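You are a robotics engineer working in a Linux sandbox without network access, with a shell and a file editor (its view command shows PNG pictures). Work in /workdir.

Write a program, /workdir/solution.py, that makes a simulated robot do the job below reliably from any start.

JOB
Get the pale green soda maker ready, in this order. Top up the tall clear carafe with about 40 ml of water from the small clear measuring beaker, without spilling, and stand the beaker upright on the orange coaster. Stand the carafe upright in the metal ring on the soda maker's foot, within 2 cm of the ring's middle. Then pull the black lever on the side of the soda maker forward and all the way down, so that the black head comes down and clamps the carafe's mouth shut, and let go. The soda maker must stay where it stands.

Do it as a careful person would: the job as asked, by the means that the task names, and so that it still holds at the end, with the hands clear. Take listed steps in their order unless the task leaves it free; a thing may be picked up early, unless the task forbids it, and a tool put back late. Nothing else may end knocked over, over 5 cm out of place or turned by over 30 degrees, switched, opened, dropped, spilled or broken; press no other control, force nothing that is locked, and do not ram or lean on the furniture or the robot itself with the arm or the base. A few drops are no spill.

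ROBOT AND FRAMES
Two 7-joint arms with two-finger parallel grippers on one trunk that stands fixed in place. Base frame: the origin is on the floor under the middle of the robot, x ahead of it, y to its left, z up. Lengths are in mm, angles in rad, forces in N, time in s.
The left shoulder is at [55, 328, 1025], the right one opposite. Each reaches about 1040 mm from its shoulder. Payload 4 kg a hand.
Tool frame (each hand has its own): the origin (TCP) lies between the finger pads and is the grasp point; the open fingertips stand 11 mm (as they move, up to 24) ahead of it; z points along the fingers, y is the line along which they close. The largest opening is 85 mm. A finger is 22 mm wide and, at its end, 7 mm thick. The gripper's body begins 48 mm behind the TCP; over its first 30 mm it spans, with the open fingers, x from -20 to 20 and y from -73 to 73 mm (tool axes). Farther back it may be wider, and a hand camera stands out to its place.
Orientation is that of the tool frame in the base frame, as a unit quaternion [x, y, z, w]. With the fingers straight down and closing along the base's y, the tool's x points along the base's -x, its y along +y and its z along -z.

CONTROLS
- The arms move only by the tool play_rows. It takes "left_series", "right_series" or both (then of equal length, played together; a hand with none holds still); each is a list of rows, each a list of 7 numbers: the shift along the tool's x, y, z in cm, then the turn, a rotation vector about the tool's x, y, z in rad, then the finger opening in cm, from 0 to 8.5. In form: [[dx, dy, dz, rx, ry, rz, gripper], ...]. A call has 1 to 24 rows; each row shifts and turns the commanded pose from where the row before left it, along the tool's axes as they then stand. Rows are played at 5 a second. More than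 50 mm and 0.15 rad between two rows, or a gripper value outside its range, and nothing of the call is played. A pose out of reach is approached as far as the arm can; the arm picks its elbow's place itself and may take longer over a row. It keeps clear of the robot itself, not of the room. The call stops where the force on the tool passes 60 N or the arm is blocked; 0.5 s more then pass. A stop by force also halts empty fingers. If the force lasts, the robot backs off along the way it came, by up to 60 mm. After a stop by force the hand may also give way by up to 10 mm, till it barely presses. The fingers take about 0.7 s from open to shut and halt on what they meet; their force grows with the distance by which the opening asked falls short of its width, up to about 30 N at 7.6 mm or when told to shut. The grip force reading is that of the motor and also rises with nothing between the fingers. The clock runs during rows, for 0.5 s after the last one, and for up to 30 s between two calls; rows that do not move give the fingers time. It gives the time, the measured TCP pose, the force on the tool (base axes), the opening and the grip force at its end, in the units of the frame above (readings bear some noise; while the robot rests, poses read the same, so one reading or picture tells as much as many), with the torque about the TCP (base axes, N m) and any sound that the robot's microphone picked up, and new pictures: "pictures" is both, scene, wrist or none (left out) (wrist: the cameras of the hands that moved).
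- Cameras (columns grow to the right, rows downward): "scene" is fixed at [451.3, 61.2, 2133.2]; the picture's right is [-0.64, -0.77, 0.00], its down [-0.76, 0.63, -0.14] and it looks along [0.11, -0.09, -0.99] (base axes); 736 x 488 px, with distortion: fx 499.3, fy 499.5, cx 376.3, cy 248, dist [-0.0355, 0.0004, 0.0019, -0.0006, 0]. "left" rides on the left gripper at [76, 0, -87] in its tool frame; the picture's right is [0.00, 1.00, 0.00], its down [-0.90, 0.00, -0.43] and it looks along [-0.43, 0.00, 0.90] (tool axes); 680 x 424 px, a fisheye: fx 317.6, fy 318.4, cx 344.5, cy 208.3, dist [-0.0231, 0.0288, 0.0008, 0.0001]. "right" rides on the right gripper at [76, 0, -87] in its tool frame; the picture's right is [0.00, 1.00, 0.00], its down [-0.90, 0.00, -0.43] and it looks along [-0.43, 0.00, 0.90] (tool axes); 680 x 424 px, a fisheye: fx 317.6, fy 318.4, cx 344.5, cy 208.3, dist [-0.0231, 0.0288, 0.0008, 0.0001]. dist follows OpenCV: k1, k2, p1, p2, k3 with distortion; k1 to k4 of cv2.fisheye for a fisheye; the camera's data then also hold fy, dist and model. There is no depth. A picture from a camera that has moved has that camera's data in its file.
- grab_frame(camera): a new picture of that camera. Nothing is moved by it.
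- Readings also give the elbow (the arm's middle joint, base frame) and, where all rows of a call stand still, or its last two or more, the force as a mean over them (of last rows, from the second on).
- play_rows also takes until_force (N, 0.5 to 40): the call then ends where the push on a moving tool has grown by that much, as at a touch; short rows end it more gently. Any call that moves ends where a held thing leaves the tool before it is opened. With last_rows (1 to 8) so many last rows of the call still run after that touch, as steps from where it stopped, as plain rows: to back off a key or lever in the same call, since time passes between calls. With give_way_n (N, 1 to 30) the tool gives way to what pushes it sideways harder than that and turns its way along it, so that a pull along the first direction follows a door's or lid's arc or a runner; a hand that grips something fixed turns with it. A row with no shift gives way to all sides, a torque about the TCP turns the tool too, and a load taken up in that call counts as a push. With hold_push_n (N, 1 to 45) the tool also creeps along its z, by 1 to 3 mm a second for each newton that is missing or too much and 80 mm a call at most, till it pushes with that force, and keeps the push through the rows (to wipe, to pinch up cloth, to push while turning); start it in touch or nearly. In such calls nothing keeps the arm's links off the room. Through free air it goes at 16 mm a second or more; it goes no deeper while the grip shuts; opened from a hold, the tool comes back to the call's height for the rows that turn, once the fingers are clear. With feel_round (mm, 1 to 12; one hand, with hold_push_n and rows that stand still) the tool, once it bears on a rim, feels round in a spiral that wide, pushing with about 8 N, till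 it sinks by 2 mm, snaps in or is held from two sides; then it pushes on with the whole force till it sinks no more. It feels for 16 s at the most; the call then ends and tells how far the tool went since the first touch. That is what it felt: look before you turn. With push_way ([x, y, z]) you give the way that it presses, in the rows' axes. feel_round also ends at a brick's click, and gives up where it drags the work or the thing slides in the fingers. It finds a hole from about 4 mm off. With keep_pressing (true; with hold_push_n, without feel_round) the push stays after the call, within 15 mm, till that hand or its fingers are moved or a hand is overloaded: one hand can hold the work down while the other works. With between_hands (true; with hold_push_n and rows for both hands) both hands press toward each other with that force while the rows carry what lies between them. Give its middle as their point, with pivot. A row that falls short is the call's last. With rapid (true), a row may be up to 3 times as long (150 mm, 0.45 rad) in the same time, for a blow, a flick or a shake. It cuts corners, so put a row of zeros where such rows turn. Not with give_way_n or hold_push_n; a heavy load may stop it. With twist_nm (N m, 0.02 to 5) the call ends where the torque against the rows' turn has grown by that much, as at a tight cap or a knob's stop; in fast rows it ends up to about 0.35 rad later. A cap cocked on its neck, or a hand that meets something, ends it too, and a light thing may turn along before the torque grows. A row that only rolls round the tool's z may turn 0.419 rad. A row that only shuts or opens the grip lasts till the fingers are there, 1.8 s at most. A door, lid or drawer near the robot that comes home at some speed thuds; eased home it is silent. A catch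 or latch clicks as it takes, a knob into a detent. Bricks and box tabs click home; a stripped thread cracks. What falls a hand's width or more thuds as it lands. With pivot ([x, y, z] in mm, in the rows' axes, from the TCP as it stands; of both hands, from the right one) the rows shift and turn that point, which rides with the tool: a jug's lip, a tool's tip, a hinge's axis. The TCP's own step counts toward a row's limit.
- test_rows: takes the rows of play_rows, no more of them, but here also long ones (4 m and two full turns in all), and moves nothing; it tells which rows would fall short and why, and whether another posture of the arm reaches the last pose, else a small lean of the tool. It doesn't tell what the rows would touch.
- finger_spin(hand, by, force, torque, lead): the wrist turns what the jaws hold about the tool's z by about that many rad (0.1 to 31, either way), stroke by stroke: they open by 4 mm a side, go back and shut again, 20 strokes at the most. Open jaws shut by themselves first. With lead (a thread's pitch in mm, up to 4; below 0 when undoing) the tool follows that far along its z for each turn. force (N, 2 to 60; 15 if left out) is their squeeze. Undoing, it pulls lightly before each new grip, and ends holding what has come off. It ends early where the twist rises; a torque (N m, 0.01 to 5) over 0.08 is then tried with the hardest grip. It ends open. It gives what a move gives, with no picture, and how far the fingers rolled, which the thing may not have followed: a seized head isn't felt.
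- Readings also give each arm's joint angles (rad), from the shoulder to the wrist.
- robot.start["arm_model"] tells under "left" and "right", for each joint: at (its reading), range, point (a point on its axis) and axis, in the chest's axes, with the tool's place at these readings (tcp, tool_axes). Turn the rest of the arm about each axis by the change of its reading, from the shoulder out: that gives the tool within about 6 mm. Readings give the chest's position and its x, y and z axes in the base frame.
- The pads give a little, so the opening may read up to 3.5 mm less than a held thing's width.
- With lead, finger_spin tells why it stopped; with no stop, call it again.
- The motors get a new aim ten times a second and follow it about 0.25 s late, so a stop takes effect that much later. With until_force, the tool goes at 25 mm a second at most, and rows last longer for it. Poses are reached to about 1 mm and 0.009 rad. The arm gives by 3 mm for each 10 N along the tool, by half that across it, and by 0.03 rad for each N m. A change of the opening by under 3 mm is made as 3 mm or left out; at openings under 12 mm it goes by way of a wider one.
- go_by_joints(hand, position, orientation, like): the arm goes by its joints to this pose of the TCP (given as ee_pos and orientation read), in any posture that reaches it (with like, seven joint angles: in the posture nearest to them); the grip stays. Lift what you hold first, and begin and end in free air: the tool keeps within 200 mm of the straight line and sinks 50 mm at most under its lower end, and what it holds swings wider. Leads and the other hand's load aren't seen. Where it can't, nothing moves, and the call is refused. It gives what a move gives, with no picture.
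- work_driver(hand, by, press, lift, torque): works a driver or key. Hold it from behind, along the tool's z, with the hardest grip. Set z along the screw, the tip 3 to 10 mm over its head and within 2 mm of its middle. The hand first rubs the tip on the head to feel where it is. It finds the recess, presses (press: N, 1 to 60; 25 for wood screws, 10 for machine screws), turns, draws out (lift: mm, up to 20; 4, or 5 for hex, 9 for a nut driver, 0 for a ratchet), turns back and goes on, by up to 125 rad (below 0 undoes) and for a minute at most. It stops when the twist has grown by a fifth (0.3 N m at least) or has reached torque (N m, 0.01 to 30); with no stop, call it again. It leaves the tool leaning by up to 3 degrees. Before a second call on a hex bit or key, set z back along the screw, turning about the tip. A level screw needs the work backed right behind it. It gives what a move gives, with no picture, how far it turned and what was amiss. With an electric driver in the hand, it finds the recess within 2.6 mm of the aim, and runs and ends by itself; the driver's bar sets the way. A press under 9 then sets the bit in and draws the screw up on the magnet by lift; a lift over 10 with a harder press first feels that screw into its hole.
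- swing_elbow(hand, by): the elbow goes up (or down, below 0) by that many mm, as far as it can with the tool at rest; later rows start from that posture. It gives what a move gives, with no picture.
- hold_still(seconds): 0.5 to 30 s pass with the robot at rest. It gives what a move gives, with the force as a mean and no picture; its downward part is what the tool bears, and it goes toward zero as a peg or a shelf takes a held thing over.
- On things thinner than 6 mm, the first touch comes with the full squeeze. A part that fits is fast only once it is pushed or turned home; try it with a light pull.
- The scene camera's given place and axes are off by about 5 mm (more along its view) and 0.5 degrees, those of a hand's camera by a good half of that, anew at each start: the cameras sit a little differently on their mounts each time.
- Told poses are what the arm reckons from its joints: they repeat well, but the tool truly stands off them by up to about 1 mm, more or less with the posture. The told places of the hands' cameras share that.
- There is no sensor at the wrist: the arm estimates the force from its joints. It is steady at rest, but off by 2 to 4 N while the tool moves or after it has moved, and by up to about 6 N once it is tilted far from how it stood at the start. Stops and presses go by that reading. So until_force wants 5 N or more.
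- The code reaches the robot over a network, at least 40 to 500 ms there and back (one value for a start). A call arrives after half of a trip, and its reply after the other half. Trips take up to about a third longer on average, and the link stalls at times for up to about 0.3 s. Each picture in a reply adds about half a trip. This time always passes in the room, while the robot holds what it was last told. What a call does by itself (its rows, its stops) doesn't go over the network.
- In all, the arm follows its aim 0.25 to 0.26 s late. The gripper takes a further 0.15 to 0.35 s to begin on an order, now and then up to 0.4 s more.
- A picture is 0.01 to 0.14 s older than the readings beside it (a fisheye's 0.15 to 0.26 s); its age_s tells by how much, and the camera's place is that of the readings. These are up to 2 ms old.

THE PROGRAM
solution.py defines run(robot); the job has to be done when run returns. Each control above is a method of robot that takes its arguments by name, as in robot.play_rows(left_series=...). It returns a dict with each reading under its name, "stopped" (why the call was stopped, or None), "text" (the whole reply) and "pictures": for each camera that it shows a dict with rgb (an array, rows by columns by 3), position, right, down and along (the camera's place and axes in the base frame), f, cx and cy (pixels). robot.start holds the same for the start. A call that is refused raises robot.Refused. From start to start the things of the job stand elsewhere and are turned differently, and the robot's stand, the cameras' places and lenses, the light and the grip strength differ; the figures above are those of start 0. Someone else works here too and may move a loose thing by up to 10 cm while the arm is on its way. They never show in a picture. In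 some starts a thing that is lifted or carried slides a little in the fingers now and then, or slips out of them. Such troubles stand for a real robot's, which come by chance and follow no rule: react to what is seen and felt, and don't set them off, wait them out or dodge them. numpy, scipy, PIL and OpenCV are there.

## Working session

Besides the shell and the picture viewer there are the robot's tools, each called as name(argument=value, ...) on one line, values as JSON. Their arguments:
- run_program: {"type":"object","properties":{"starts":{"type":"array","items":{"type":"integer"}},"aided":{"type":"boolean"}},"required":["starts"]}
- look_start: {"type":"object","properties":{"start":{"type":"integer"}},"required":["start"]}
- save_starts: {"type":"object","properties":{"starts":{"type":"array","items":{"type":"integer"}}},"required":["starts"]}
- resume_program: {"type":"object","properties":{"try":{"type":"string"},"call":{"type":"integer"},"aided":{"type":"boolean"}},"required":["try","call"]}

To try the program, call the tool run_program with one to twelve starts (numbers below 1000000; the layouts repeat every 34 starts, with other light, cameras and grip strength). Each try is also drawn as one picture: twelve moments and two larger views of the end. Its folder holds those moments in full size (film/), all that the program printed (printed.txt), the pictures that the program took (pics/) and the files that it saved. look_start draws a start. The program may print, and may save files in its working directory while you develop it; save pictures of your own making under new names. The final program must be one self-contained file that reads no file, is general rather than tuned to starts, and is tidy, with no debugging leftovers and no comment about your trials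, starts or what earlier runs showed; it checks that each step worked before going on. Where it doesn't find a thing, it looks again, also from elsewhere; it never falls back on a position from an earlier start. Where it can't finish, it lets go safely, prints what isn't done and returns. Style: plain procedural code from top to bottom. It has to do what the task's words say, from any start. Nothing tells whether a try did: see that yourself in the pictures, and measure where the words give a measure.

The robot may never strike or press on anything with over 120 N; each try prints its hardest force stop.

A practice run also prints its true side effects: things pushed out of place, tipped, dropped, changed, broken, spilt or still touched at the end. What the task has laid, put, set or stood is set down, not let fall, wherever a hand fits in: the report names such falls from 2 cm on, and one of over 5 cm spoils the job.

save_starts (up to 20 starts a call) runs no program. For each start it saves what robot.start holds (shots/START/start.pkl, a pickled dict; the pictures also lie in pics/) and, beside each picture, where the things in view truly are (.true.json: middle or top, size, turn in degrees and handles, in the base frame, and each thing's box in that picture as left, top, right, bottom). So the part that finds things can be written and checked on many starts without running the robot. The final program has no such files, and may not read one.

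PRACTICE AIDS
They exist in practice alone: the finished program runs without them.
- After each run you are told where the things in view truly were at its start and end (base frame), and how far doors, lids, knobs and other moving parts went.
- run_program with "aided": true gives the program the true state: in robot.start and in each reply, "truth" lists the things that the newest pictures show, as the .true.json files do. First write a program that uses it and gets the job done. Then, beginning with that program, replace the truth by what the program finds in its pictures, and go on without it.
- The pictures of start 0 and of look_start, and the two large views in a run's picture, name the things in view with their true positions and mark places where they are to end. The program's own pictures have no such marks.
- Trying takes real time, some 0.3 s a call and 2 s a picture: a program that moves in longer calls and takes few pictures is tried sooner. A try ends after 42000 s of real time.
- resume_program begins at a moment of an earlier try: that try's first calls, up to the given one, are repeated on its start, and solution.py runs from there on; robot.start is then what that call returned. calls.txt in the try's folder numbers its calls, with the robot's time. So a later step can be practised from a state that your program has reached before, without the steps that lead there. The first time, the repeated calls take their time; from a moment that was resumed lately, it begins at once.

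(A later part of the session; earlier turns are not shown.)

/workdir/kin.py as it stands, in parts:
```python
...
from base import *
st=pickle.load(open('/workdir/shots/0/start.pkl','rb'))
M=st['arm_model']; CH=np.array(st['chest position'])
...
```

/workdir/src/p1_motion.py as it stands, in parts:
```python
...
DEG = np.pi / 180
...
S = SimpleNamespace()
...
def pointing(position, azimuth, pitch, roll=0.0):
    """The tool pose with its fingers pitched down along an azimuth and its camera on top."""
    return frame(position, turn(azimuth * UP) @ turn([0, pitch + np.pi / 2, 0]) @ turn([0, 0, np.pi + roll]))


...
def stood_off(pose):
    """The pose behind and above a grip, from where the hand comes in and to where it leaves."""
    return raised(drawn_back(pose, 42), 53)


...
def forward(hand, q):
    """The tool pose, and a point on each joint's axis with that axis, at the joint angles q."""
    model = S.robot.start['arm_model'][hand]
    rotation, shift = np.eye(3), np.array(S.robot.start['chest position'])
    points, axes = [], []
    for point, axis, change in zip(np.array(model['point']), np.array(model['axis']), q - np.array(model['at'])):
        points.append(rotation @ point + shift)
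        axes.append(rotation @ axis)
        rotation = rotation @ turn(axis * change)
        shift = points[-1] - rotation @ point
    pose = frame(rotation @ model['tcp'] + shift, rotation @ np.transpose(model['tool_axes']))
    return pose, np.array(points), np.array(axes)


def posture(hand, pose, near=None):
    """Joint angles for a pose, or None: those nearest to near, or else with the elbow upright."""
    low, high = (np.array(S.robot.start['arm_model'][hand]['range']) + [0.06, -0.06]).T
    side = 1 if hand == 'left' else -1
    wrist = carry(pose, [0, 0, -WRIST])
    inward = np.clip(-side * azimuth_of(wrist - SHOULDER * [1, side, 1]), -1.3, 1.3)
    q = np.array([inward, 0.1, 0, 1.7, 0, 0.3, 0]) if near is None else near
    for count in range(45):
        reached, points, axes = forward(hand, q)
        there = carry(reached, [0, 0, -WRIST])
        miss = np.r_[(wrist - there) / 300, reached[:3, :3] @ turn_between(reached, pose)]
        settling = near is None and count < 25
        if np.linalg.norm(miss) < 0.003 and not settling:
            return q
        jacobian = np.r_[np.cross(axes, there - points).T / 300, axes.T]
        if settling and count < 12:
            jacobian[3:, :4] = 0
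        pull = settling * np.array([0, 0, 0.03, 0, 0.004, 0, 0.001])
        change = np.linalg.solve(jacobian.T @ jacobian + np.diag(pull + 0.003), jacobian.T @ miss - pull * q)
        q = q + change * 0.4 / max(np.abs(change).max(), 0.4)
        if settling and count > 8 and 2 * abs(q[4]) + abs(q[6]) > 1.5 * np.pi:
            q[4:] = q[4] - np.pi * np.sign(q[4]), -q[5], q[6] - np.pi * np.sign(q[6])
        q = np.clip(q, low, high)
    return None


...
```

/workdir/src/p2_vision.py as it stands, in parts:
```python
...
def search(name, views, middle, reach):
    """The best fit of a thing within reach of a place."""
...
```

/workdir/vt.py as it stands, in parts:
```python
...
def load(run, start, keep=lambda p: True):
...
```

```bash
cd /workdir && cat src/rec.py ed.py summ.sh allfake.sh fake.py replay.py vt.py
```

```text
# ---------------------------------------------------------------- recorder (dev only)
import pickle, time, traceback, sys
LOGFILE = open('log.txt', 'w', buffering=1)
TRUTH, CURVES, MAX_CALLS = {}, [], 330
TRUE_NAMES = {'beaker': 'small measuring beaker', 'carafe': 'soda carafe', 'coaster': 'cork coaster', 'maker': 'soda maker stand'}
def true_pose(name):
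    t = TRUTH.get(TRUE_NAMES[name])
    if t is None: return None
    if name == 'maker': return standing(*t['top'][:2], (t['yaw'] + 90) * DEG)
    yaw = t['yaw'] * DEG * (name == 'beaker'); c = np.array(t['centre']) + 19.5 * heading(yaw) * (name == 'beaker')
    return standing(c[0], c[1], yaw, t['foot_top_z'][0])
def log(*a):
    if a[0] in ('survey', 'check', 'search', 'held'):
        kind, name, pose, score, others = a; true = true_pose(name.strip('*')); extra = ''
        if kind == 'held':
            slip = pose @ np.linalg.inv(S.in_hand); extra = 'slip %s %s' % (np.round(slip[:3, 3], 1).tolist(), np.round(turn_between(np.eye(4), slip) / DEG, 1).tolist())
            pose = tool('left') @ pose
            if lean_of(pose) > 6 * DEG: true = None
        err = '' if true is None else 'err %s yaw %.0f' % (np.round(pose[:3, 3] - true[:3, 3], 1).tolist(), ((azimuth_of(pose[:3, 0]) - azimuth_of(true[:3, 0])) / DEG + 180) % 360 - 180 if name[0] in 'bm' else 0)
        a = ('   ##', kind, name, np.round(pose[:3, 3]).astype(int).tolist(), 'score %.2f' % score, err, extra, ' '.join('%.2f' % s for s in sorted(others)[::-1][:4]))
    elif a[0] == 'LEVEL':
        h, s = a[2]; CURVES.append((h, s)); peaks = np.flatnonzero(s == ndimage.maximum_filter(s, 15)); peaks = peaks[np.argsort(-s[peaks])[:3]]
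        a = ('   ## LEVEL', ' '.join('%.1f(%.2f)' % (h[k], s[k]) for k in peaks))
    elif a[0] in ('POUR', 'TOUCH', 'LEVER', 'TROUBLE', 'MISS'):
        a = ('   ##', *['%.1f' % x if isinstance(x, float) else x for x in a])
    print(*a, file=LOGFILE)

class Recorder:
    def __init__(self, robot):
        self.robot, self.start, self.Refused, self.count, self.calls = robot, robot.start, robot.Refused, 0, []
        self.keep('start', {}, robot.start)
    def keep(self, method, args, reply):
        stack = [f.name for f in traceback.extract_stack()[:-2] if f.name not in ('<module>', '<lambda>', 'run', 'job')]
        stack = [n for n in stack if n in globals()]
        TRUTH.update({t['name']: t for t in reply.get('truth') or []})
        pics = {c: {k: v for k, v in p.items() if k != 'rgb'} for c, p in (reply.get('pictures') or {}).items()}
        self.calls.append(dict(n=self.count, method=method, args=args, stack=stack, pics=pics, held=getattr(S, 'held', None),
                               in_hand=getattr(S, 'in_hand', None), at=dict(getattr(S, 'at', {})), reply={k: v for k, v in reply.items() if k != 'pictures'}))
        hand = args.get('hand') or ('left' if 'left_series' in args else 'right' if 'right_series' in args else None)
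        line = '%d t%.1f %s %s' % (self.count, reply.get('time', -1), '>'.join(stack), args.get('camera', ''))
        if hand:
            line += ' %s %s q%s F%s gap %s' % (hand[0], reply[hand + '_ee_pos'], np.round(reply[hand + '_joint angles'], 1).tolist(), reply[hand + '_ft_force'], reply[hand + '_finger_gap'])
        if method != 'hold_still': log(line)
        if reply.get('stopped'): log('   STOP', reply['stopped'][:110])
        if method != 'start':
            for text in reply['text'].split('\n'):
                if text and not text.startswith(('time:', 'left_', 'right_', 'chest ', 'truth', 'taken', 'left joints', 'right joints', 'stopped in')): log('   >>', text[:200])
        self.count += 1
    def __getattr__(self, method):
        def call(**args):
            reply = getattr(self.robot, method)(**args)
            self.keep(method, args, reply)
            if self.count > MAX_CALLS: raise RuntimeError('dev bail-out')
            return reply
        return call

job = run
def run(robot):
    recorder = Recorder(robot)
    try:
        job(recorder)
    except Exception:
        log(traceback.format_exc()); print(traceback.format_exc()[-600:])
    finally:
        pickle.dump(recorder.calls, open('calls.pkl', 'wb'))
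p1,p2,p3='/workdir/src/p1_motion.py','/workdir/src/p2_vision.py','/workdir/src/p3_steps.py'
def sub(f,a,b):
    s=open(f).read(); assert s.count(a)==1,(f,a,s.count(a)); open(f,'w').write(s.replace(a,b))
def fn(f,name,new):
    """Replaces the top-level function of this name."""
    import re
    s=open(f).read(); m=re.search(r'^def %s\(.*?(?=\n\n\n|\Z)'%name,s,re.S|re.M); assert m,name
    open(f,'w').write(s[:m.start()]+new.strip('\n')+('\n' if m.end()==len(s) else '')+s[m.end():])
#!/bin/bash
# summ.sh RUN : short digest of each try
for d in $(ls -d /workdir/runs/$(printf %03d $1)_start* | sort -V); do
 echo "== $(basename $d): $(grep -E 'LEVEL|POUR|MISS|TOUCH|LEVER|TROUBLE|Error' $d/log.txt | sed -E 's/ +## //; s/(LEVEL [^ ]+ [^ ]+).*/\1/' | tr '\n' ';' | cut -c1-600)"
done
#!/bin/bash
export OMP_NUM_THREADS=1 OPENBLAS_NUM_THREADS=1; cd /workdir
python fake.py $(head -17 layouts.txt) > /tmp/a.txt 2>&1 & python fake.py $(tail -17 layouts.txt) > /tmp/b.txt 2>&1; wait; cat /tmp/a.txt /tmp/b.txt | cut -c1-230
"""Kinematic stand-in for the robot with maps from recorded surveys. fake.py RUN_START[:LAYOUT] ..."""
import vt, json, traceback, builtins
from vt import *
G = vars(vt)
def layout(n):
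    T = {}
    for c in ('scene', 'left', 'right'):
        for t in json.load(open(f'/workdir/shots/{n}/pics/000_{c}.true.json'))['things']: T.setdefault(t['name'], t)
    if 'soda maker stand' not in T:
        p = T['soda maker clamp lever']['pivot']; T['soda maker stand'] = dict(name='soda maker stand', top=[p[0] - 15, p[1] + 50, 926], yaw=-90)
    return {name: true_pose(T, name) for name in NAMES}
MAPS = {}
def mapped(run, start):
    if (run, start) not in MAPS:
        V = surveyed(run, start); map_counter(V); MAPS[run, start] = S.map.copy(), S.counter_places.copy(), S.front, dict(S.at)
    return MAPS[run, start]
class Fake:
    class Refused(Exception): pass
    def __init__(s, n):
        s.start = pickle.load(open(f'/workdir/shots/{n % 34}/start.pkl', 'rb'))
        s.q = {h: np.array(s.start[h + '_joint angles']) for h in ('left', 'right')}; s.gap = {'left': 85, 'right': 85}; s.hops = 0; s.notes = []; s.lever = 0; s.level = 38; s.path = []
    def reply(s, stopped=None):
        r = dict(stopped=stopped, text='', time=0)
        for h in s.q:
            p = forward(h, s.q[h])[0]
            r.update({h + '_ee_pos': p[:3, 3], h + '_orientation': Rotation.from_matrix(p[:3, :3]).as_quat(), h + '_joint angles': s.q[h], h + '_finger_gap': s.gap[h]})
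        return r
    def go_by_joints(s, hand, position, like, orientation):
        for q in np.linspace(s.q[hand], like, 12): s.audit(hand, q)
        s.q[hand] = np.array(like); s.hops += 1; return s.reply()
    def audit(s, hand, q):
        body = laden(S.held, S.in_hand) if hand == 'left' and S.held else hand_points(s.gap[hand])
        P = np.r_[carry(forward(hand, q)[0], body), arm_points(hand, q)[:18]]; D = true_gap(P, s.stand); D[:, -18:] -= 50
        k, j = np.unravel_index(D.argmin(), D.shape); d = D[k, j]
        what = '%s %s %s %s map%.0f' % (hand[0], 'arm' if j >= len(body) else np.round(body[j]).astype(int).tolist(), 'pitcher handle dish blender berries pasta die fridge cabinet'.split()[k], np.round(P[j] - [*s.stand, 0]).astype(int).tolist(), distance(P[j:j + 1])[0] - 50 * (j >= len(body)))
        s.path.append((d, what, [f.name for f in traceback.extract_stack() if f.name in G and f.name not in ('run', 'hop', 'play')]))
    def hold_still(s, seconds):
        return s.reply()
    def play_rows(s, left_series=None, right_series=None, until_force=None):
        h = 'left' if left_series else 'right'; p = forward(h, s.q[h])[0]
        if len(left_series or []) >= 20 and 'pour' in [f.name for f in traceback.extract_stack()]: s.level -= 21
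        if h == 'right' and until_force == 13: s.lever = 85 * DEG; return s.reply('touch')
        for row in (left_series or right_series)[:7 if until_force and S.held else 99]:
            assert np.linalg.norm(row[:3]) <= 5 and np.linalg.norm(row[3:6]) <= 0.15, row
            p = p @ frame(np.array(row[:3]) * 10, turn(row[3:6])); q = posture(h, p, s.q[h])
            if q is None: s.notes.append('SHORT ' + traceback.extract_stack()[-4].name); return s.reply('short')
            if abs(q - s.q[h]).max() > 0.3: s.notes.append('jump %.2f ' % abs(q - s.q[h]).max() + traceback.extract_stack()[-4].name)
            s.q[h] = q; s.gap[h] = max(row[6] * 10, 50 if h == 'left' else 13); s.audit(h, q)
        return s.reply('touch' if until_force and S.held else None)
def true_gap(P, stand):
    x, y, z = (P - [*stand, 0]).T
    def cyl(a, b, r, top): return np.hypot((np.hypot(x - a, y - b) - r).clip(0), (z - top).clip(0))
    def box(x0, x1, y0, y1, z0, z1): return np.linalg.norm([np.maximum(x0 - x, x - x1).clip(0), np.maximum(y0 - y, y - y1).clip(0), np.maximum(z0 - z, z - z1).clip(0)], axis=0)
    return np.array([cyl(-185, -110, 45, 1035), box(-191, -179, -70, -25, 940, 1028), cyl(-140, 380, 85, 962), cyl(55, -310, 85, 1295), cyl(-175, -310, 75, 950),
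                   box(-52, 300, 277, 490, 0, 1197), box(-88, 0, 345, 415, 1000, 1070), box(-400, 400, -900, -455, 0, 3000), box(30, 400, -900, 900, 1425, 3000)])
def attempt(run_, start, n=None, at=None):
    m, places, front, at0 = mapped(run_, start); r = Fake(start if n is None else n)
    at = at or (dict(at0) if n is None else layout(n)); dy = int(round((at['maker'][1, 3] - at0['maker'][1, 3]) / 10)); dx = int(round((at['maker'][0, 3] - at0['maker'][0, 3]) / 10))
    m = np.concatenate([m[:25], ndimage.shift(m, (dx, dy, 0), order=0, mode='nearest')[25:]]); r.stand = at['maker'][:2, 3].copy()
    def survey(attempt):
        if attempt: raise SystemExit
        for hand, eye, target in LOOKOUTS: travel(hand, looking(eye, target))
        S.at, S.map, S.counter_places, S.front, S.beaker_sightings = dict(at), m.copy(), places + [dx * 10, dy * 10, 0], front + dx * 10, []
    def check_grip(views):
        g = np.linalg.inv(S.in_hand); r.notes.append('%s az%.0f p%.0f' % (S.held[0], azimuth_of(g[:3, 0] + g[:3, 2]) / DEG, np.arcsin(-g[2, 2].clip(-1, 1)) / DEG))
    def printer(*a):
        if a[0].startswith('Looking'):
            r.notes.append('!!! %s @%s' % (a[1], '>'.join(f.name for f in traceback.extract_tb(sys.exc_info()[2])))); raise SystemExit
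    G.update(survey=survey, check_grip=check_grip, print=printer, look=lambda *c: [None] * len(c), check_things=lambda w: [None] * 2, lever_angle=lambda v: r.lever,
             water_level=lambda v: r.level, experiment=lambda: 0, view_of=lambda *a: None)
    t = time.time()
    try: run(r)
    except SystemExit: pass
    G['view_of'] = view_of
    d = min(r.path)
    return '%.0fs %d hops, least %.0f %s %s: %s' % (time.time() - t, r.hops, d[0], d[1], '>'.join(d[2][:3]), ' | '.join(dict.fromkeys(r.notes)))
if __name__ == '__main__':
    for a in sys.argv[1:]:
        builtins.print(a, attempt(*map(int, a.replace(':', '_').split('_'))), flush=True)
"""Replays a recorded try through the present sources. replay.py RUN START [stub|dev]"""
import sys, os, traceback, numpy as np, rv
def source(kind):
    text = ''.join(open('/workdir/src/' + f).read() for f in ('p1_motion.py', 'stub.py' if kind == 'stub' else 'p2_vision.py', 'p3_steps.py'))
    name = '/tmp/sol_%s.py' % kind; open(name, 'w').write(text); G = {'log': print}
    exec(compile(text, name, 'exec'), G); return G
class End(BaseException): pass
class Replay:
    class Refused(Exception): pass
    def __init__(s, run, start):
        s.calls, s.pics, s.k = rv.calls(run, start), rv.pictures(run, start), 0
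        s.start = s.reply(0)
    def reply(s, k):
        return dict(s.calls[k]['reply'], pictures={p['cam']: rv.rgb(p) for p in s.pics if p['n'] == k})
    def __getattr__(s, method):
        def call(**args):
            s.k += 1
            if s.k >= len(s.calls) or s.calls[s.k]['method'] != method:
                s.next = method, args; raise End()
            return s.reply(s.k)
        return call
if __name__ == '__main__':
    G = source(sys.argv[3] if len(sys.argv) > 3 else 'dev'); r = Replay(int(sys.argv[1]), int(sys.argv[2]))
    if len(sys.argv) > 4: G['log'] = lambda *a: None
    try: G['run'](r)
    except End:
        print('ended at', r.k, [f.name for f in traceback.extract_tb(sys.exc_info()[2])])
        m, a = r.next
        if 'like' in a: print(m, a['hand'], np.round(a['position']), np.round(a['like'], 2), 'from', G['tool'](a['hand'])[:3, 3], G['joints'](a['hand']))
"""Helpers for offline vision tests."""
import rv, numpy as np, cv2, time, glob, sys
from mont import mont
from types import SimpleNamespace
_text = ''.join(open('/workdir/src/' + f).read() for f in ('p1_motion.py', 'p2_vision.py', 'p3_steps.py'))
open('/tmp/sol_vt.py', 'w').write(_text)
exec(compile(_text, '/tmp/sol_vt.py', 'exec'))
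S.L = 20; S.dbg = None
log = lambda *a: None
S.front = 300
NAMES = {'beaker': 'small measuring beaker', 'carafe': 'soda carafe', 'coaster': 'cork coaster', 'maker': 'soda maker stand'}
AIDED = [(9, 2), (9, 5), (9, 8)] + [(10, s) for s in (0, 3, 4, 7, 12, 14, 16, 18, 23, 24)]
def true_pose(T, name):
    t = T[NAMES[name]]
    if name == 'maker': return standing(*t['top'][:2], (t['yaw'] + 90) * DEG)
    yaw = t['yaw'] * DEG * (name == 'beaker'); c = np.array(t['centre']) + 19.5 * heading(yaw) * (name == 'beaker')
    return standing(c[0], c[1], yaw, t['foot_top_z'][0])
def load(run, start, keep=lambda p: True):
    C = rv.calls(run, start); S.robot = SimpleNamespace(start=C[0]['reply']); S.now = {}; T = {}; out = []
    S.mount = {c: np.zeros(6) for c in ('left', 'right', 'scene')}; S.held = None
    P = rv.pictures(run, start)
    for c in C:
        S.now.update(c['reply']); T.update({t['name']: t for t in c['reply'].get('truth') or []})
        for p in P:
            if p['n'] == c['n'] and keep(p):
                v = view_of(p['cam'], rv.rgb(p)); v.n, v.stack, v.call, v.T, v.left = c['n'], c['stack'], c, dict(T), tool('left')
                v.truth = {n: true_pose(T, n) for n in NAMES if NAMES[n] in T}; out.append(v)
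    return out
def draw(view, parts, centre=None, half=(110, 80), s=2, g=0.7, mask=False, text=''):
    im = (255 * (view.rgb[..., ::-1] / 255.) ** g).astype(np.uint8)
    if mask: im[~view.clear] = im[~view.clear] // 2 + np.uint8([80, 0, 0])
    if centre is None: o = np.zeros(2)
    else:
        u = np.rint(project(view, np.array(centre, float))); o = u - half; im = cv2.getRectSubPix(im, (2 * half[0] + 1, 2 * half[1] + 1), tuple(u))
    im = cv2.resize(im, None, fx=s, fy=s, interpolation=cv2.INTER_CUBIC)
    for k, (pieces, pose) in enumerate(parts):
        for u in trace(view, pieces, pose)[0]:
            cv2.circle(im, tuple(np.rint(((u - o + .5) * s - .5) * 8).astype(int).tolist()), 6, [(0, 255, 0), (255, 0, 255), (255, 255, 0)][k % 3], -1, cv2.LINE_AA, 3)
    return rv.label(im, '%s %s' % (view.n, text))
def off(a, b): return np.round([*(a[:2, 3] - b[:2, 3]), (azimuth_of(a[:3, 0]) - azimuth_of(b[:3, 0]) + np.pi) % (2 * np.pi) / DEG - 180], 1).tolist()
def calibrate_true(V, names=NAMES):
    def scene(c):
        out = []
        for v in V:
            v.pose = v.told @ nudge(c[:6] if v.camera == 'left' else c[6:])
            out += [(v, outline(n), v.truth[n]) for n in names]
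        return out
    c = settle(scene, [3, 3, 3, .005, .005, .005] * 2); scene(c); S.mount['left'], S.mount['right'] = c[:6], c[6:]
    return c
def rectv(v,pose,ex,ey,o,xr,yr,s=5,edges=False):
    xs=np.arange(xr[0],xr[1],1/s); ys=np.arange(yr[1],yr[0],-1/s)
    P=carry(pose,np.array(o,float)+xs[None,:,None]*np.array(ex)+ys[:,None,None]*np.array(ey))
    return sample(np.linalg.norm(v.edges,axis=2).astype(np.float32) if edges else v.rgb[...,::-1].copy(),project(v,P))
def grid(im,xr,yr,s=5):
    im=np.ascontiguousarray(im.clip(0,255).astype(np.uint8))
    if im.ndim==2: im=cv2.cvtColor(im,cv2.COLOR_GRAY2BGR)
    for x in range(xr[0],xr[1],10):
        cv2.putText(im,str(x),((x-xr[0])*s-8,im.shape[0]-4),0,0.35,(0,255,255),1)
        for y in range(yr[0],yr[1],10): cv2.circle(im,((x-xr[0])*s,(yr[1]-y)*s),1,(0,255,255),-1)
    for y in range(yr[0],yr[1],10): cv2.putText(im,str(y),(0,(yr[1]-y)*s+4),0,0.35,(0,255,255),1)
    return im
def prepared(run, start, keep):
    V=load(run,start,lambda p:p['cam']!='scene' and ('survey' in p['stack'] or keep(p))); H=[v for v in V if 'survey' in v.stack]; T=H[-1].truth or [c['at'] for c in rv.calls(run,start) if len(c['at'])==4][0]
    for cam in('left','right'): find_mount([v for v in H if v.camera==cam])
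    S.at={n:T[n] for n in NAMES}; calibrate(H)
    for v in V: v.pose=v.told@nudge(S.mount[v.camera])
    return H,[v for v in V if 'survey' not in v.stack]
import os, pickle
def surveyed(run, start):
    """Views of the first survey, calibrated, with S.at set (cached)."""
    C=rv.calls(run,start); n1=[c['n'] for c in C if 'top_up' in c['stack']][0]
    V=load(run,start,lambda p:p['n']<n1 and ('survey' in p['stack'] or p['cam']=='scene')); H=[v for v in V if v.camera!='scene']
    f='/tmp/cal_%d_%d.pkl'%(run,start)
    if not os.path.exists(f):
        for cam in('left','right'): find_mount([v for v in V if v.camera==cam])
        S.at=dict(C[n1]['at']); calibrate(H); pickle.dump((S.mount,S.at),open(f,'wb'))
    S.mount,S.at=pickle.load(open(f,'rb'))
    for v in V: v.pose=v.told@nudge(S.mount[v.camera])
    return V
def map_picture(full,text=''):
    top=(full[...,:48]*np.arange(1,49)).max(2); im=cv2.applyColorMap(np.uint8(top*5.3),cv2.COLORMAP_TURBO); im[top==0]=0
    im=cv2.resize(im,None,fx=5,fy=5,interpolation=cv2.INTER_NEAREST); sx,sy=S.at['maker'][:2,3]
    P=lambda x,y:(int((y+755)*.5),int((x+155)*.5))
    for x,y,r in ((-185,-110,45),(-185,-45,20),(-140,380,85),(55,-310,85),(-175,-310,75),(107,0,44)): cv2.circle(im,P(sx+x,sy+y),int(r*.5),(255,255,255))
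    cv2.rectangle(im,P(sx-400,sy-455),P(sx+300,sy-900),(255,255,255)); cv2.rectangle(im,P(sx-52,sy+277),P(sx+300,sy+490),(255,255,255))
    for n in NAMES: cv2.circle(im,P(*S.at[n][:2,3]),int(SOLIDS[n][0][2]*.5),(0,255,0))
    c=P(sx,sy); im=np.pad(im,((199,199),(199,199),(0,0)))[c[1]+199-230:c[1]+199+130,c[0]+199-300:c[0]+199+290]
    return rv.label(np.ascontiguousarray(im[::-1,::-1]),text)
def state(run, start, n):
    """S as it was after call n (map from the first survey)."""
    f='/tmp/map_%d_%d.pkl'%(run,start); V=surveyed(run,start)
    if not os.path.exists(f): map_counter(V); pickle.dump((S.map,S.counter_places,S.front),open(f,'wb'))
    S.map,S.counter_places,S.front=pickle.load(open(f,'rb')); C=rv.calls(run,start); S.now={}
    for c in C[:n+1]: S.now.update(c['reply'])
    c=C[n+1]; S.at,S.held,S.in_hand=dict(c['at']),c['held'],c['in_hand']; S.aim={h:tool(h) for h in('left','right')}; S.doubted=set()
    return C
```

View /workdir/v/a.png

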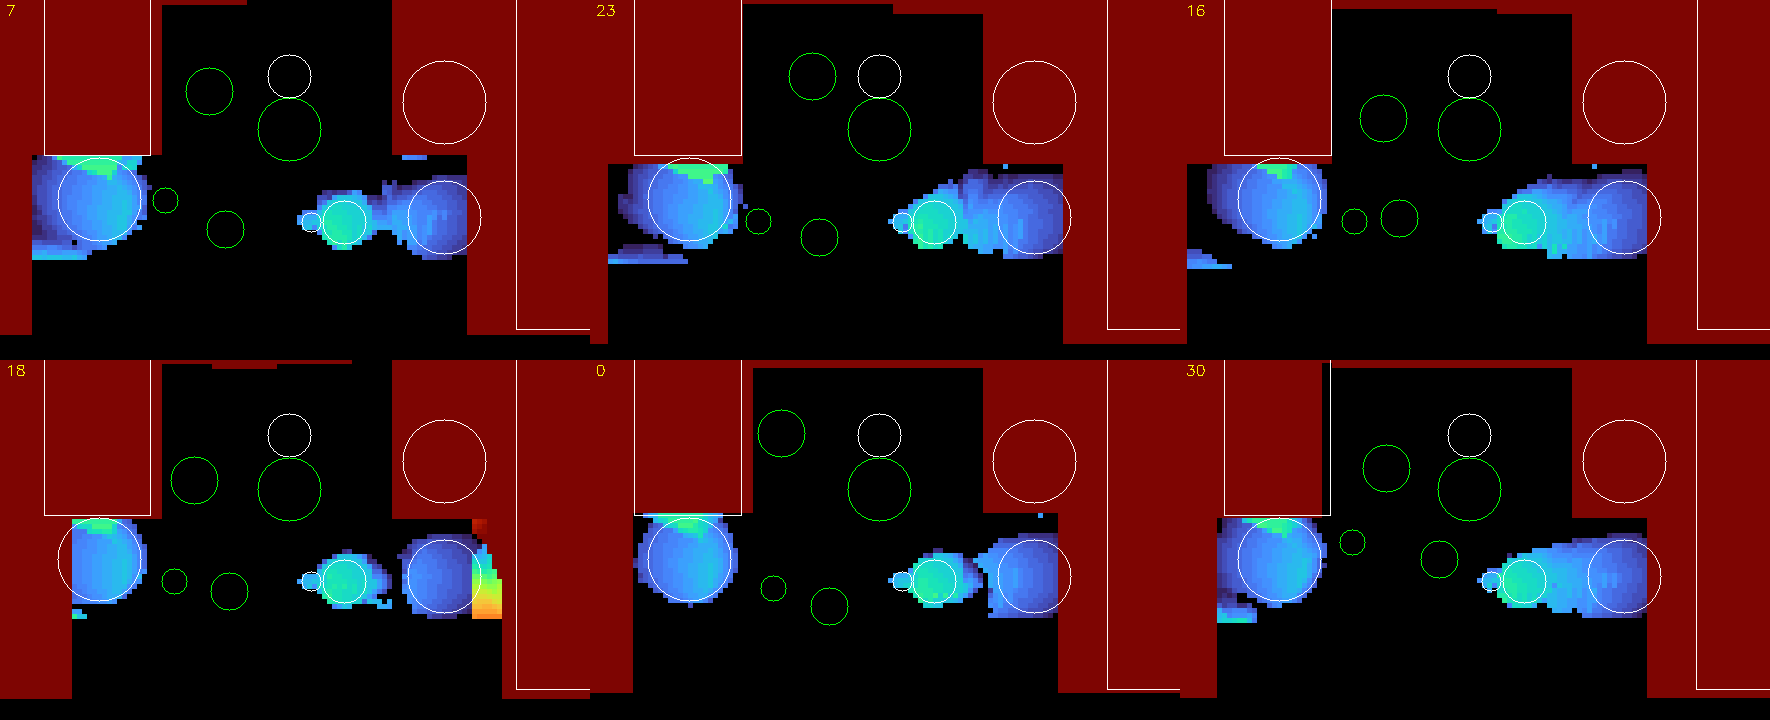

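```bash
cd /workdir && export OMP_NUM_THREADS=1 OPENBLAS_NUM_THREADS=1 && cat > t_ik.py <<'EOF'
from vt import *
import importlib.util, re
S.robot = SimpleNamespace(start=pickle.load(open('/workdir/shots/0/start.pkl','rb')))
old = re.search(r'^def posture\(.*?(?=\n\n\n)', open('src_016/p1_motion.py').read(), re.S|re.M).group(0).replace('def posture','def posture_old')
import vt; exec(old, vars(vt)); posture_old = vt.posture_old
R = np.random.default_rng(1); n=0; stats={}
for k in range(600):
    p = pointing([R.uniform(450,850), R.uniform(-150,350), R.uniform(950,1250)], R.uniform(-100,30)*DEG, R.choice([8,30,50,70,90,102])*DEG)
    res=[]
    for f in (posture, posture_old):
        q=f('left',p)
        res.append('none' if q is None else 'weird' if (abs(q[2])>0.9 or q[1]<-1) else 'ok')
    stats[tuple(res)]=stats.get(tuple(res),0)+1
    if res==['none','ok'] or res==['weird','ok'] or res[0]=='weird':
        n+=1
        if n<12: print(res, np.round(p[:3,3]), np.round(p[:3,2],2), None if posture('left',p) is None else np.round(posture('left',p),2), None if posture_old('left',p) is None else np.round(posture_old('left',p),2))
print(stats)
print(S.robot.start['arm_model']['left']['range'])
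EOF
python t_ik.py
```

```text
{('ok', 'ok'): 387, ('none', 'none'): 213}
[[-3.05433, 3.05433], [-2.19911, 2.19911], [-3.05433, 3.05433], [0.03491, 2.53073], [-3.05433, 3.05433], [-2.04204, 2.04204], [-3.05433, 3.05433]]
```

```bash
cd /workdir && export OMP_NUM_THREADS=1 OPENBLAS_NUM_THREADS=1 && grep -n -E "TROUBLE|take>|take " runs/016_start7/log.txt | head -20; cat > t_ik2.py <<'EOF'
from vt import *
import re, vt
S.robot = SimpleNamespace(start=pickle.load(open('/workdir/shots/0/start.pkl','rb')))
old = re.search(r'^def posture\(.*?(?=\n\n\n)', open('src_016/p1_motion.py').read(), re.S|re.M).group(0).replace('def posture','def posture_old')
exec(old, vars(vt)); posture_old = vt.posture_old
R = np.random.default_rng(1); n=0; stats={}
for k in range(1500):
    p = stood_off(pointing([R.uniform(480,620), R.uniform(-50,200), 1087], R.choice([-20, -35, -5, -50, -65, 10, -80, -95])*DEG, 8*DEG))
    res=[]
    for f in (posture, posture_old):
        q=f('left',p)
        res.append('none' if q is None else 'weird' if (abs(q[2])>0.9 or q[1]<-1) else 'ok')
    stats[tuple(res)]=stats.get(tuple(res),0)+1
    if res!=['ok','ok'] and res!=['none','none']:
        n+=1
        if n<12: print(res, np.round(p[:3,3]), np.round(p[:3,2],2), None if posture('left',p) is None else np.round(posture('left',p),2), None if posture_old('left',p) is None else np.round(posture_old('left',p),2))
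print(stats)
EOF
python t_ik2.py
```

```text
28:31 t99.0 top_up>take_beaker>take>set_fingers>play  l [397.0, 293.3, 1234.0] q[-0.9, -0.3, 0.0, 2.1, -1.2, 1.5, 1.9] F[1.0, 1.1, 1.2] gap 70.4
29:32 t102.8 top_up>take_beaker>take>travel>hop  l [390.8, 286.4, 1223.3] q[-0.5, -0.4, 0.1, 2.1, -1.0, 1.2, 1.4] F[1.4, 1.2, 0.4] gap 70.4
30:33 t105.0 top_up>take_beaker>take>travel>hop  l [415.6, 283.4, 1151.4] q[-0.2, -0.4, 0.1, 2.2, -0.7, 0.8, 1.1] F[0.4, 1.1, -0.5] gap 70.4
31:34 t106.8 top_up>take_beaker>take>travel>hop  l [432.4, 276.5, 1123.8] q[-0.5, -0.4, -0.3, 2.3, -0.7, 0.5, 0.8] F[0.7, 0.0, 0.5] gap 70.4
32:35 t111.0 top_up>take_beaker>take>travel>hop  l [419.6, 209.3, 1122.0] q[0.6, -0.3, -0.2, 2.4, -1.7, -0.6, 1.4] F[0.8, 0.2, 1.2] gap 70.4
33:36 t114.3 top_up>take_beaker>take>travel>hop  l [514.1, 121.7, 1145.6] q[0.8, 0.1, -0.0, 2.4, -1.0, -1.0, 0.5] F[0.7, 0.8, 1.7] gap 70.4
34:37 t115.7 top_up>take_beaker>take>set_fingers>play  l [514.5, 122.8, 1145.8] q[0.8, 0.1, -0.0, 2.4, -1.0, -1.0, 0.5] F[1.1, 0.6, 1.9] gap 85.2
35:39 t-1.0 top_up>take_beaker>take>check_things>look left
36:40 t-1.0 top_up>take_beaker>take>check_things>look right
42:41 t118.7 top_up>take_beaker>take>slide>play  l [513.9, 121.8, 1138.2] q[0.8, 0.1, -0.0, 2.4, -1.0, -1.0, 0.5] F[0.1, 0.1, 1.6] gap 85.2
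43:42 t121.9 top_up>take_beaker>take>slide>play  l [556.2, 118.1, 1086.3] q[0.8, 0.4, -0.0, 2.4, -0.8, -1.1, 0.3] F[0.8, 0.0, 0.9] gap 85.2
44:43 t124.0 top_up>take_beaker>take>set_fingers>play  l [555.9, 117.9, 1086.4] q[0.8, 0.4, -0.0, 2.4, -0.8, -1.1, 0.3] F[0.6, -0.2, 1.0] gap 56.8
45:44 t125.4 top_up>take_beaker>take>slide>play  l [555.6, 117.5, 1111.6] q[0.8, 0.3, 0.0, 2.4, -0.8, -1.1, 0.4] F[1.0, -0.1, -5.0] gap 56.8
46:46 t-1.0 top_up>take_beaker>take>look left
69:59 t164.0 top_up>take_beaker>take>set_fingers>play  l [508.1, 114.0, 1148.2] q[0.9, 0.1, -0.0, 2.4, -1.0, -1.0, 0.6] F[1.4, 1.1, 0.5] gap 70.4
70:   ## TROUBLE there is no clear way for the hand
100:92 t272.5 top_up>take_beaker>take>set_fingers>play  l [374.7, 314.0, 1236.3] q[-1.0, -0.2, 0.1, 2.1, -1.2, 1.7, 2.0] F[0.7, 2.4, -0.2] gap 70.4
101:   ## TROUBLE there is no clear way for the hand
129:123 t361.5 top_up>take_beaker>take>set_fingers>play  l [399.5, 263.3, 1232.1] q[-0.6, -0.4, 0.1, 2.2, -1.2, 1.3, 1.7] F[0.8, 1.8, 1.0] gap 70.4
130:   ## TROUBLE there is no clear way for the hand
['ok', 'weird'] [ 451.  -19. 1146.] [ 0.93 -0.34 -0.14] [ 1.17  0.18  0.01  2.31 -1.01 -1.02  0.54] [-1.95 -1.85 -0.03  2.31  0.94 -1.98 -2.76]
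['ok', 'weird'] [ 529.   95. 1146.] [ 0.99 -0.09 -0.14] [ 0.91  0.18  0.01  2.31 -1.01 -1.02  0.54] [-2.21 -1.85 -0.02  2.31  0.94 -1.98 -2.76]
['ok', 'none'] [ 522.  120. 1146.] [ 0.93 -0.34 -0.14] [ 0.54  0.05  0.    2.47 -0.25 -0.83  0.15] None
['ok', 'none'] [ 506.   96. 1146.] [ 0.81 -0.57 -0.14] [ 0.28  0.05 -0.    2.47  0.44 -0.85 -0.25] None
['ok', 'weird'] [ 467.   88. 1146.] [ 0.64 -0.76 -0.14] [ 0.03  0.07 -0.    2.45  1.02 -1.05 -0.53] [ 2.99 -1.74  0.19  2.46 -1.1  -1.92  2.41]
['ok', 'weird'] [ 534.  203. 1146.] [ 0.81 -0.57 -0.14] [-0.23  0.1  -0.    2.41  1.01 -1.04 -0.53] [ 2.83 -1.79  0.11  2.41 -1.04 -1.98  2.55]
['ok', 'weird'] [ 492.  128. 1146.] [ 0.99 -0.09 -0.14] [ 0.94  0.08  0.    2.44 -1.03 -1.05  0.53] [-2.09 -1.75 -0.11  2.44  1.1  -1.98 -2.48]
['ok', 'weird'] [ 519.  103. 1146.] [ 0.99 -0.09 -0.14] [ 0.92  0.15  0.01  2.35 -1.01 -1.03  0.54] [-2.17 -1.83 -0.05  2.34  0.98 -1.98 -2.69]
['ok', 'weird'] [ 557.  207. 1146.] [ 0.81 -0.57 -0.14] [-0.22  0.15 -0.01  2.35  1.01 -1.03 -0.54] [ 2.88 -1.83  0.06  2.35 -0.97 -1.98  2.68]
{('none', 'none'): 166, ('ok', 'ok'): 1325, ('ok', 'weird'): 7, ('ok', 'none'): 2}
```

```bash
cd /workdir && for s in 9 12 30 16; do echo == $s; grep -E '##' runs/016_start$s/log.txt | grep -E 'maker|carafe|MISS|TOUCH|LEVER|TROUBLE' | cut -c1-130 | tail -32; done
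```

```text
== 9
   ## check maker [754, -59, 910] score 0.98 err [-0.6, 0.8, 0.0] yaw -1  
   ## check carafe [583, -8, 910] score 0.86 err [-0.1, 0.7, 0.0] yaw 0  
   ## check maker [755, -62, 910] score 0.97 err [0.1, -1.6, 0.0] yaw 0  
   ## check carafe [583, -10, 910] score 0.83 err [-0.2, -1.4, 0.0] yaw 0  
   ## check maker [755, -59, 910] score 0.88 err [-0.1, 1.3, 0.0] yaw -1  
   ## check carafe [586, -7, 910] score 0.73 err [2.8, 2.5, 0.0] yaw 0  
   ## check maker [755, -59, 910] score 0.70 err [-0.1, 0.6, 0.0] yaw -1  
   ## check carafe [586, -7, 910] score 0.75 err [2.9, 2.5, 0.0] yaw 0  
   ## TOUCH 0.8
   ## check maker [756, -59, 910] score 0.85 err [0.7, 0.7, 0.0] yaw -0  
   ## check carafe [586, -7, 910] score 0.74 err [2.9, 2.5, 0.0] yaw 0  
   ## check maker [756, -61, 910] score 0.85 err [1.1, -0.7, 0.0] yaw -1  
   ## check carafe* [584, -12, 910] score 0.70 err [0.6, -2.6, 0.0] yaw 0  
   ## held carafe [585, -12, 933] score 0.77 err [0.8, -4.6, 2.5] yaw 0 slip [-1.7, -0.3, -0.8] [-0.0, 0.9, -0.1] 
   ## check maker* [754, -60, 910] score 0.71 err [-1.1, 0.4, 0.0] yaw -1  
   ## held carafe [655, 16, 958] score 0.79 err [0.5, 0.3, 2.7] yaw 0 slip [0.1, -0.1, -0.3] [0.1, -0.3, 1.3] 
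   ## check maker* [753, -60, 910] score 0.47 err [-2.3, 0.1, 0.0] yaw -1  
   ## search maker* [849, 10, 910] score 0.33 err [94.0, 70.4, 0.0] yaw -27  0.33 0.32 0.28 0.23
   ## held carafe [754, -59, 953] score 0.60 err [-0.9, -0.6, 2.7] yaw 0 slip [0.5, -0.2, -0.6] [-0.0, -0.0, 0.0] 
   ## TOUCH 2.8
   ## check maker [752, -62, 910] score 0.54 err [-3.4, -1.5, 0.0] yaw -0  
   ## check carafe* [753, -62, 926] score 0.56 err [-0.8, -2.8, 0.0] yaw 0  
   ## MISS 2.0
   ## check maker [752, -62, 910] score 0.54 err [-3.3, -1.7, 0.0] yaw 0  
   ## check carafe* [755, -60, 926] score 0.57 err [-0.4, -2.9, 0.0] yaw 0  
   ## MISS 1.9
   ## LEVER 1.0
   ## check maker* [755, -61, 910] score 0.66 err [0.2, -0.5, 0.0] yaw -1  
   ## check carafe [757, -62, 926] score 0.60 err [1.6, -4.7, 0.0] yaw 0  
   ## check maker* [754, -63, 910] score 0.51 err [0.2, -1.5, 0.0] yaw -1  
   ## check carafe [754, -62, 926] score 0.48 err [0.4, -3.9, 0.0] yaw 0  
   ## LEVER 84.0
== 12
   ## check carafe [535, 88, 910] score 0.67 err [1.5, -0.1, 0.0] yaw 0  
   ## check maker [756, -60, 910] score 0.83 err [1.3, -0.4, 0.0] yaw 0  
   ## check carafe [534, 89, 910] score 0.82 err [0.8, 0.7, 0.0] yaw 0  
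   ## check maker [755, -59, 910] score 0.90 err [-0.0, 0.7, 0.0] yaw -1  
   ## check carafe [534, 88, 910] score 0.69 err [0.6, 0.4, 0.0] yaw 0  
   ## check maker [755, -59, 910] score 0.96 err [0.1, 0.6, 0.0] yaw -0  
   ## check carafe [534, 87, 910] score 0.78 err [0.9, -1.3, 0.0] yaw 0  
   ## check maker [755, -59, 910] score 0.95 err [0.3, 0.7, 0.0] yaw -1  
   ## check carafe [534, 87, 910] score 0.77 err [0.9, -1.3, 0.0] yaw 0  
   ## TOUCH -0.1
   ## check maker [755, -59, 910] score 0.97 err [0.1, 0.7, 0.0] yaw -1  
   ## check carafe [534, 87, 910] score 0.80 err [0.9, -1.3, 0.0] yaw 0  
   ## check maker [755, -60, 910] score 0.98 err [0.1, 0.3, 0.0] yaw 0  
   ## check carafe* [533, 89, 910] score 0.60 err [0.1, 0.6, 0.0] yaw 0  
   ## held carafe [546, 88, 932] score 0.62 err [6.9, -1.3, 3.0] yaw 0 slip [-3.1, 0.2, -0.5] [0.0, 4.6, 0.1] 
   ## check maker* [755, -59, 910] score 0.85 err [0.2, 1.1, 0.0] yaw -0  
   ## held carafe [656, 16, 958] score 0.64 err [1.2, 2.6, -0.1] yaw 0 slip [0.1, -0.3, 0.3] [0.1, -0.1, 0.9] 
   ## check maker* [754, -59, 910] score 0.64 err [-0.6, 0.9, 0.0] yaw -0  
   ## held carafe [757, -57, 953] score 0.46 err [1.7, 1.9, 1.3] yaw 0 slip [1.6, -0.5, -0.8] [0.0, 0.3, 0.6] 
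   ## TOUCH 1.0
   ## check maker [755, -59, 910] score 0.65 err [-0.5, 0.8, 0.0] yaw -0  
   ## check carafe* [752, -61, 926] score 0.63 err [-0.2, 0.5, 0.0] yaw 0  
   ## MISS 3.5
   ## check maker [755, -59, 910] score 0.67 err [-0.3, 0.6, 0.0] yaw 0  
   ## check carafe* [755, -59, 926] score 0.69 err [-0.6, 0.7, 0.0] yaw 0  
   ## MISS 1.1
   ## LEVER 2.0
   ## check maker* [754, -59, 910] score 0.74 err [-1.4, 0.7, 0.0] yaw -0  
   ## check carafe [756, -60, 926] score 0.78 err [0.3, 0.3, 0.0] yaw 0  
   ## check maker* [753, -58, 910] score 0.58 err [0.5, 0.6, 0.0] yaw 0  
   ## check carafe [754, -58, 926] score 0.47 err [-0.5, 1.1, 0.0] yaw 0  
   ## LEVER 86.0
== 30
   ## check carafe [589, 11, 910] score 0.80 err [-0.0, 0.5, 0.0] yaw 0  
   ## check maker [755, -59, 910] score 0.98 err [0.1, 1.1, 0.0] yaw -0  
   ## check carafe [589, 11, 910] score 0.63 err [0.3, 1.0, 0.0] yaw 0  
   ## check maker [755, -59, 910] score 0.88 err [0.1, 1.0, 0.0] yaw -0  
   ## check carafe [589, 11, 910] score 0.70 err [0.4, 0.8, 0.0] yaw 0  
   ## TOUCH 0.1
   ## check maker [755, -59, 910] score 0.99 err [0.1, 1.0, 0.0] yaw -0  
   ## check carafe [589, 11, 910] score 0.71 err [0.5, 0.9, 0.0] yaw 0  
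   ## check maker [752, -59, 910] score 0.91 err [-2.7, 1.2, 0.0] yaw -0  
   ## check carafe* [589, 11, 910] score 0.83 err [0.3, 0.6, 0.0] yaw 0  
   ## held carafe [590, 10, 933] score 0.72 err [0.4, -1.2, -0.7] yaw 0 slip [-1.0, -0.3, 0.9] [-0.0, 0.4, -0.3] 
   ## check maker* [753, -60, 910] score 0.84 err [-1.8, 0.1, 0.0] yaw -0  
   ## held carafe [649, 13, 958] score 0.78 err [0.2, 0.5, -0.8] yaw 0 slip [0.6, -0.0, -0.5] [0.0, -0.3, 0.4] 
   ## check maker* [754, -60, 910] score 0.68 err [-1.2, 0.3, 0.0] yaw -0  
   ## held carafe [753, -60, 952] score 0.57 err [-0.2, 0.4, 0.2] yaw 0 slip [0.2, 0.2, -0.3] [0.0, -0.2, 0.1] 
   ## TOUCH -0.2
   ## check maker [754, -60, 910] score 0.70 err [-1.2, 0.4, 0.0] yaw -0  
   ## check carafe* [753, -60, 926] score 0.82 err [-0.8, 0.6, 0.0] yaw 0  
   ## MISS 0.9
   ## LEVER 1.0
   ## check maker* [753, -59, 910] score 0.77 err [-2.1, 1.0, 0.0] yaw -1  
   ## check carafe [753, -61, 926] score 0.67 err [-0.7, -0.2, 0.0] yaw 0  
   ## TROUBLE the beaker has been moved
   ## survey maker [753, -60, 910] score 0.86 err [-2.5, 0.3, 0.0] yaw -0  0.86 0.23 0.19 0.15
   ## survey carafe [752, -60, 926] score 0.76 err [-1.9, 0.5, 0.0] yaw 0  0.76 0.27 0.24 0.23
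   ## LEVER 0.0
   ## check maker* [753, -59, 910] score 0.82 err [-1.9, 0.5, 0.0] yaw -1  
   ## check carafe [753, -61, 926] score 0.67 err [-0.8, -0.2, 0.0] yaw 0  
   ## check maker* [752, -59, 910] score 0.65 err [-0.5, 0.5, 0.0] yaw -1  
   ## check carafe [749, -60, 926] score 0.41 err [-1.9, 1.3, 0.0] yaw 0  
   ## search carafe [748, -59, 926] score 0.40 err [-2.6, 1.5, 0.0] yaw 0  0.40 0.38 0.37 0.33
   ## LEVER 85.0
== 16
   ## check carafe [630, 52, 910] score 0.85 err [-0.4, -1.1, 0.0] yaw 0  
   ## TROUBLE the beaker slipped out of the fingers
   ## survey maker [803, -60, 910] score 1.04 err [-1.8, -0.4, 0.0] yaw -0  1.04 0.21 0.17 0.16
   ## survey carafe [630, 53, 910] score 0.85 err [0.2, 0.1, 0.0] yaw 0  0.85 0.27 0.27 0.20
   ## check maker [803, -61, 910] score 0.81 err [-2.3, -0.8, 0.0] yaw -0  
   ## check carafe [629, 51, 910] score 0.87 err [-0.7, -2.2, 0.0] yaw 0  
   ## check maker [803, -61, 910] score 0.77 err [-2.4, -0.8, 0.0] yaw -0  
   ## check carafe [630, 53, 910] score 0.78 err [-0.2, -0.0, 0.0] yaw 0  
   ## check maker [803, -61, 910] score 0.77 err [-2.3, -0.8, 0.0] yaw -0  
   ## check carafe [630, 53, 910] score 0.77 err [0.2, 0.1, 0.0] yaw 0  
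   ## check maker [801, -60, 910] score 0.64 err [-3.9, 0.3, 0.0] yaw -0  
   ## check carafe [630, 52, 910] score 0.83 err [-0.2, -1.0, 0.0] yaw 0  
   ## check maker [804, -60, 910] score 1.04 err [-1.3, 0.2, 0.0] yaw -0  
   ## check carafe [630, 53, 910] score 0.62 err [0.1, -0.2, 0.0] yaw 0  
   ## check maker [804, -59, 910] score 0.90 err [-0.7, 0.8, 0.0] yaw -1  
   ## TROUBLE the coaster is not seen as it stood
   ## survey maker [803, -61, 910] score 1.11 err [-1.7, -0.7, 0.0] yaw 0  1.11 0.39 0.24 0.24
   ## survey carafe [630, 53, 910] score 0.85 err [0.2, 0.3, 0.0] yaw 0  0.85 0.40 0.39 0.38
   ## check maker [803, -60, 910] score 1.04 err [-1.5, 0.2, 0.0] yaw -0  
   ## check carafe [630, 53, 910] score 0.68 err [0.4, -0.1, 0.0] yaw 0  
   ## check maker [804, -60, 910] score 0.90 err [-1.3, 0.5, 0.0] yaw -1  
   ## check carafe [630, 53, 910] score 0.63 err [0.4, -0.1, 0.0] yaw 0  
   ## TOUCH 1.2
   ## check maker [803, -60, 910] score 1.01 err [-1.5, -0.3, 0.0] yaw -0  
   ## check carafe [630, 53, 910] score 0.64 err [0.4, -0.3, 0.0] yaw 0  
   ## check maker [803, -60, 910] score 0.99 err [-1.7, -0.2, 0.0] yaw -0  
   ## check carafe* [629, 53, 910] score 0.70 err [-0.7, 0.4, 0.0] yaw 0  
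   ## held carafe [629, 51, 934] score 0.71 err [-1.4, -2.5, -0.1] yaw 0 slip [-0.2, 0.4, 0.6] [-0.1, 0.2, -0.8] 
   ## check maker* [804, -61, 910] score 0.80 err [-1.0, -0.7, 0.0] yaw 0  
   ## held carafe [702, 13, 955] score 0.70 err [0.6, 1.2, -1.2] yaw 0 slip [-3.1, -0.6, 0.4] [0.0, -0.2, 0.7] 
   ## check maker* [804, -60, 910] score 0.66 err [-0.9, -0.0, 0.0] yaw -0  
   ## held carafe [804, -61, 953] score 0.53 err [0.4, 0.3, 0.2] yaw 0 slip [1.5, -0.2, -0.5] [0.0, 0.2, -0.0] 
```

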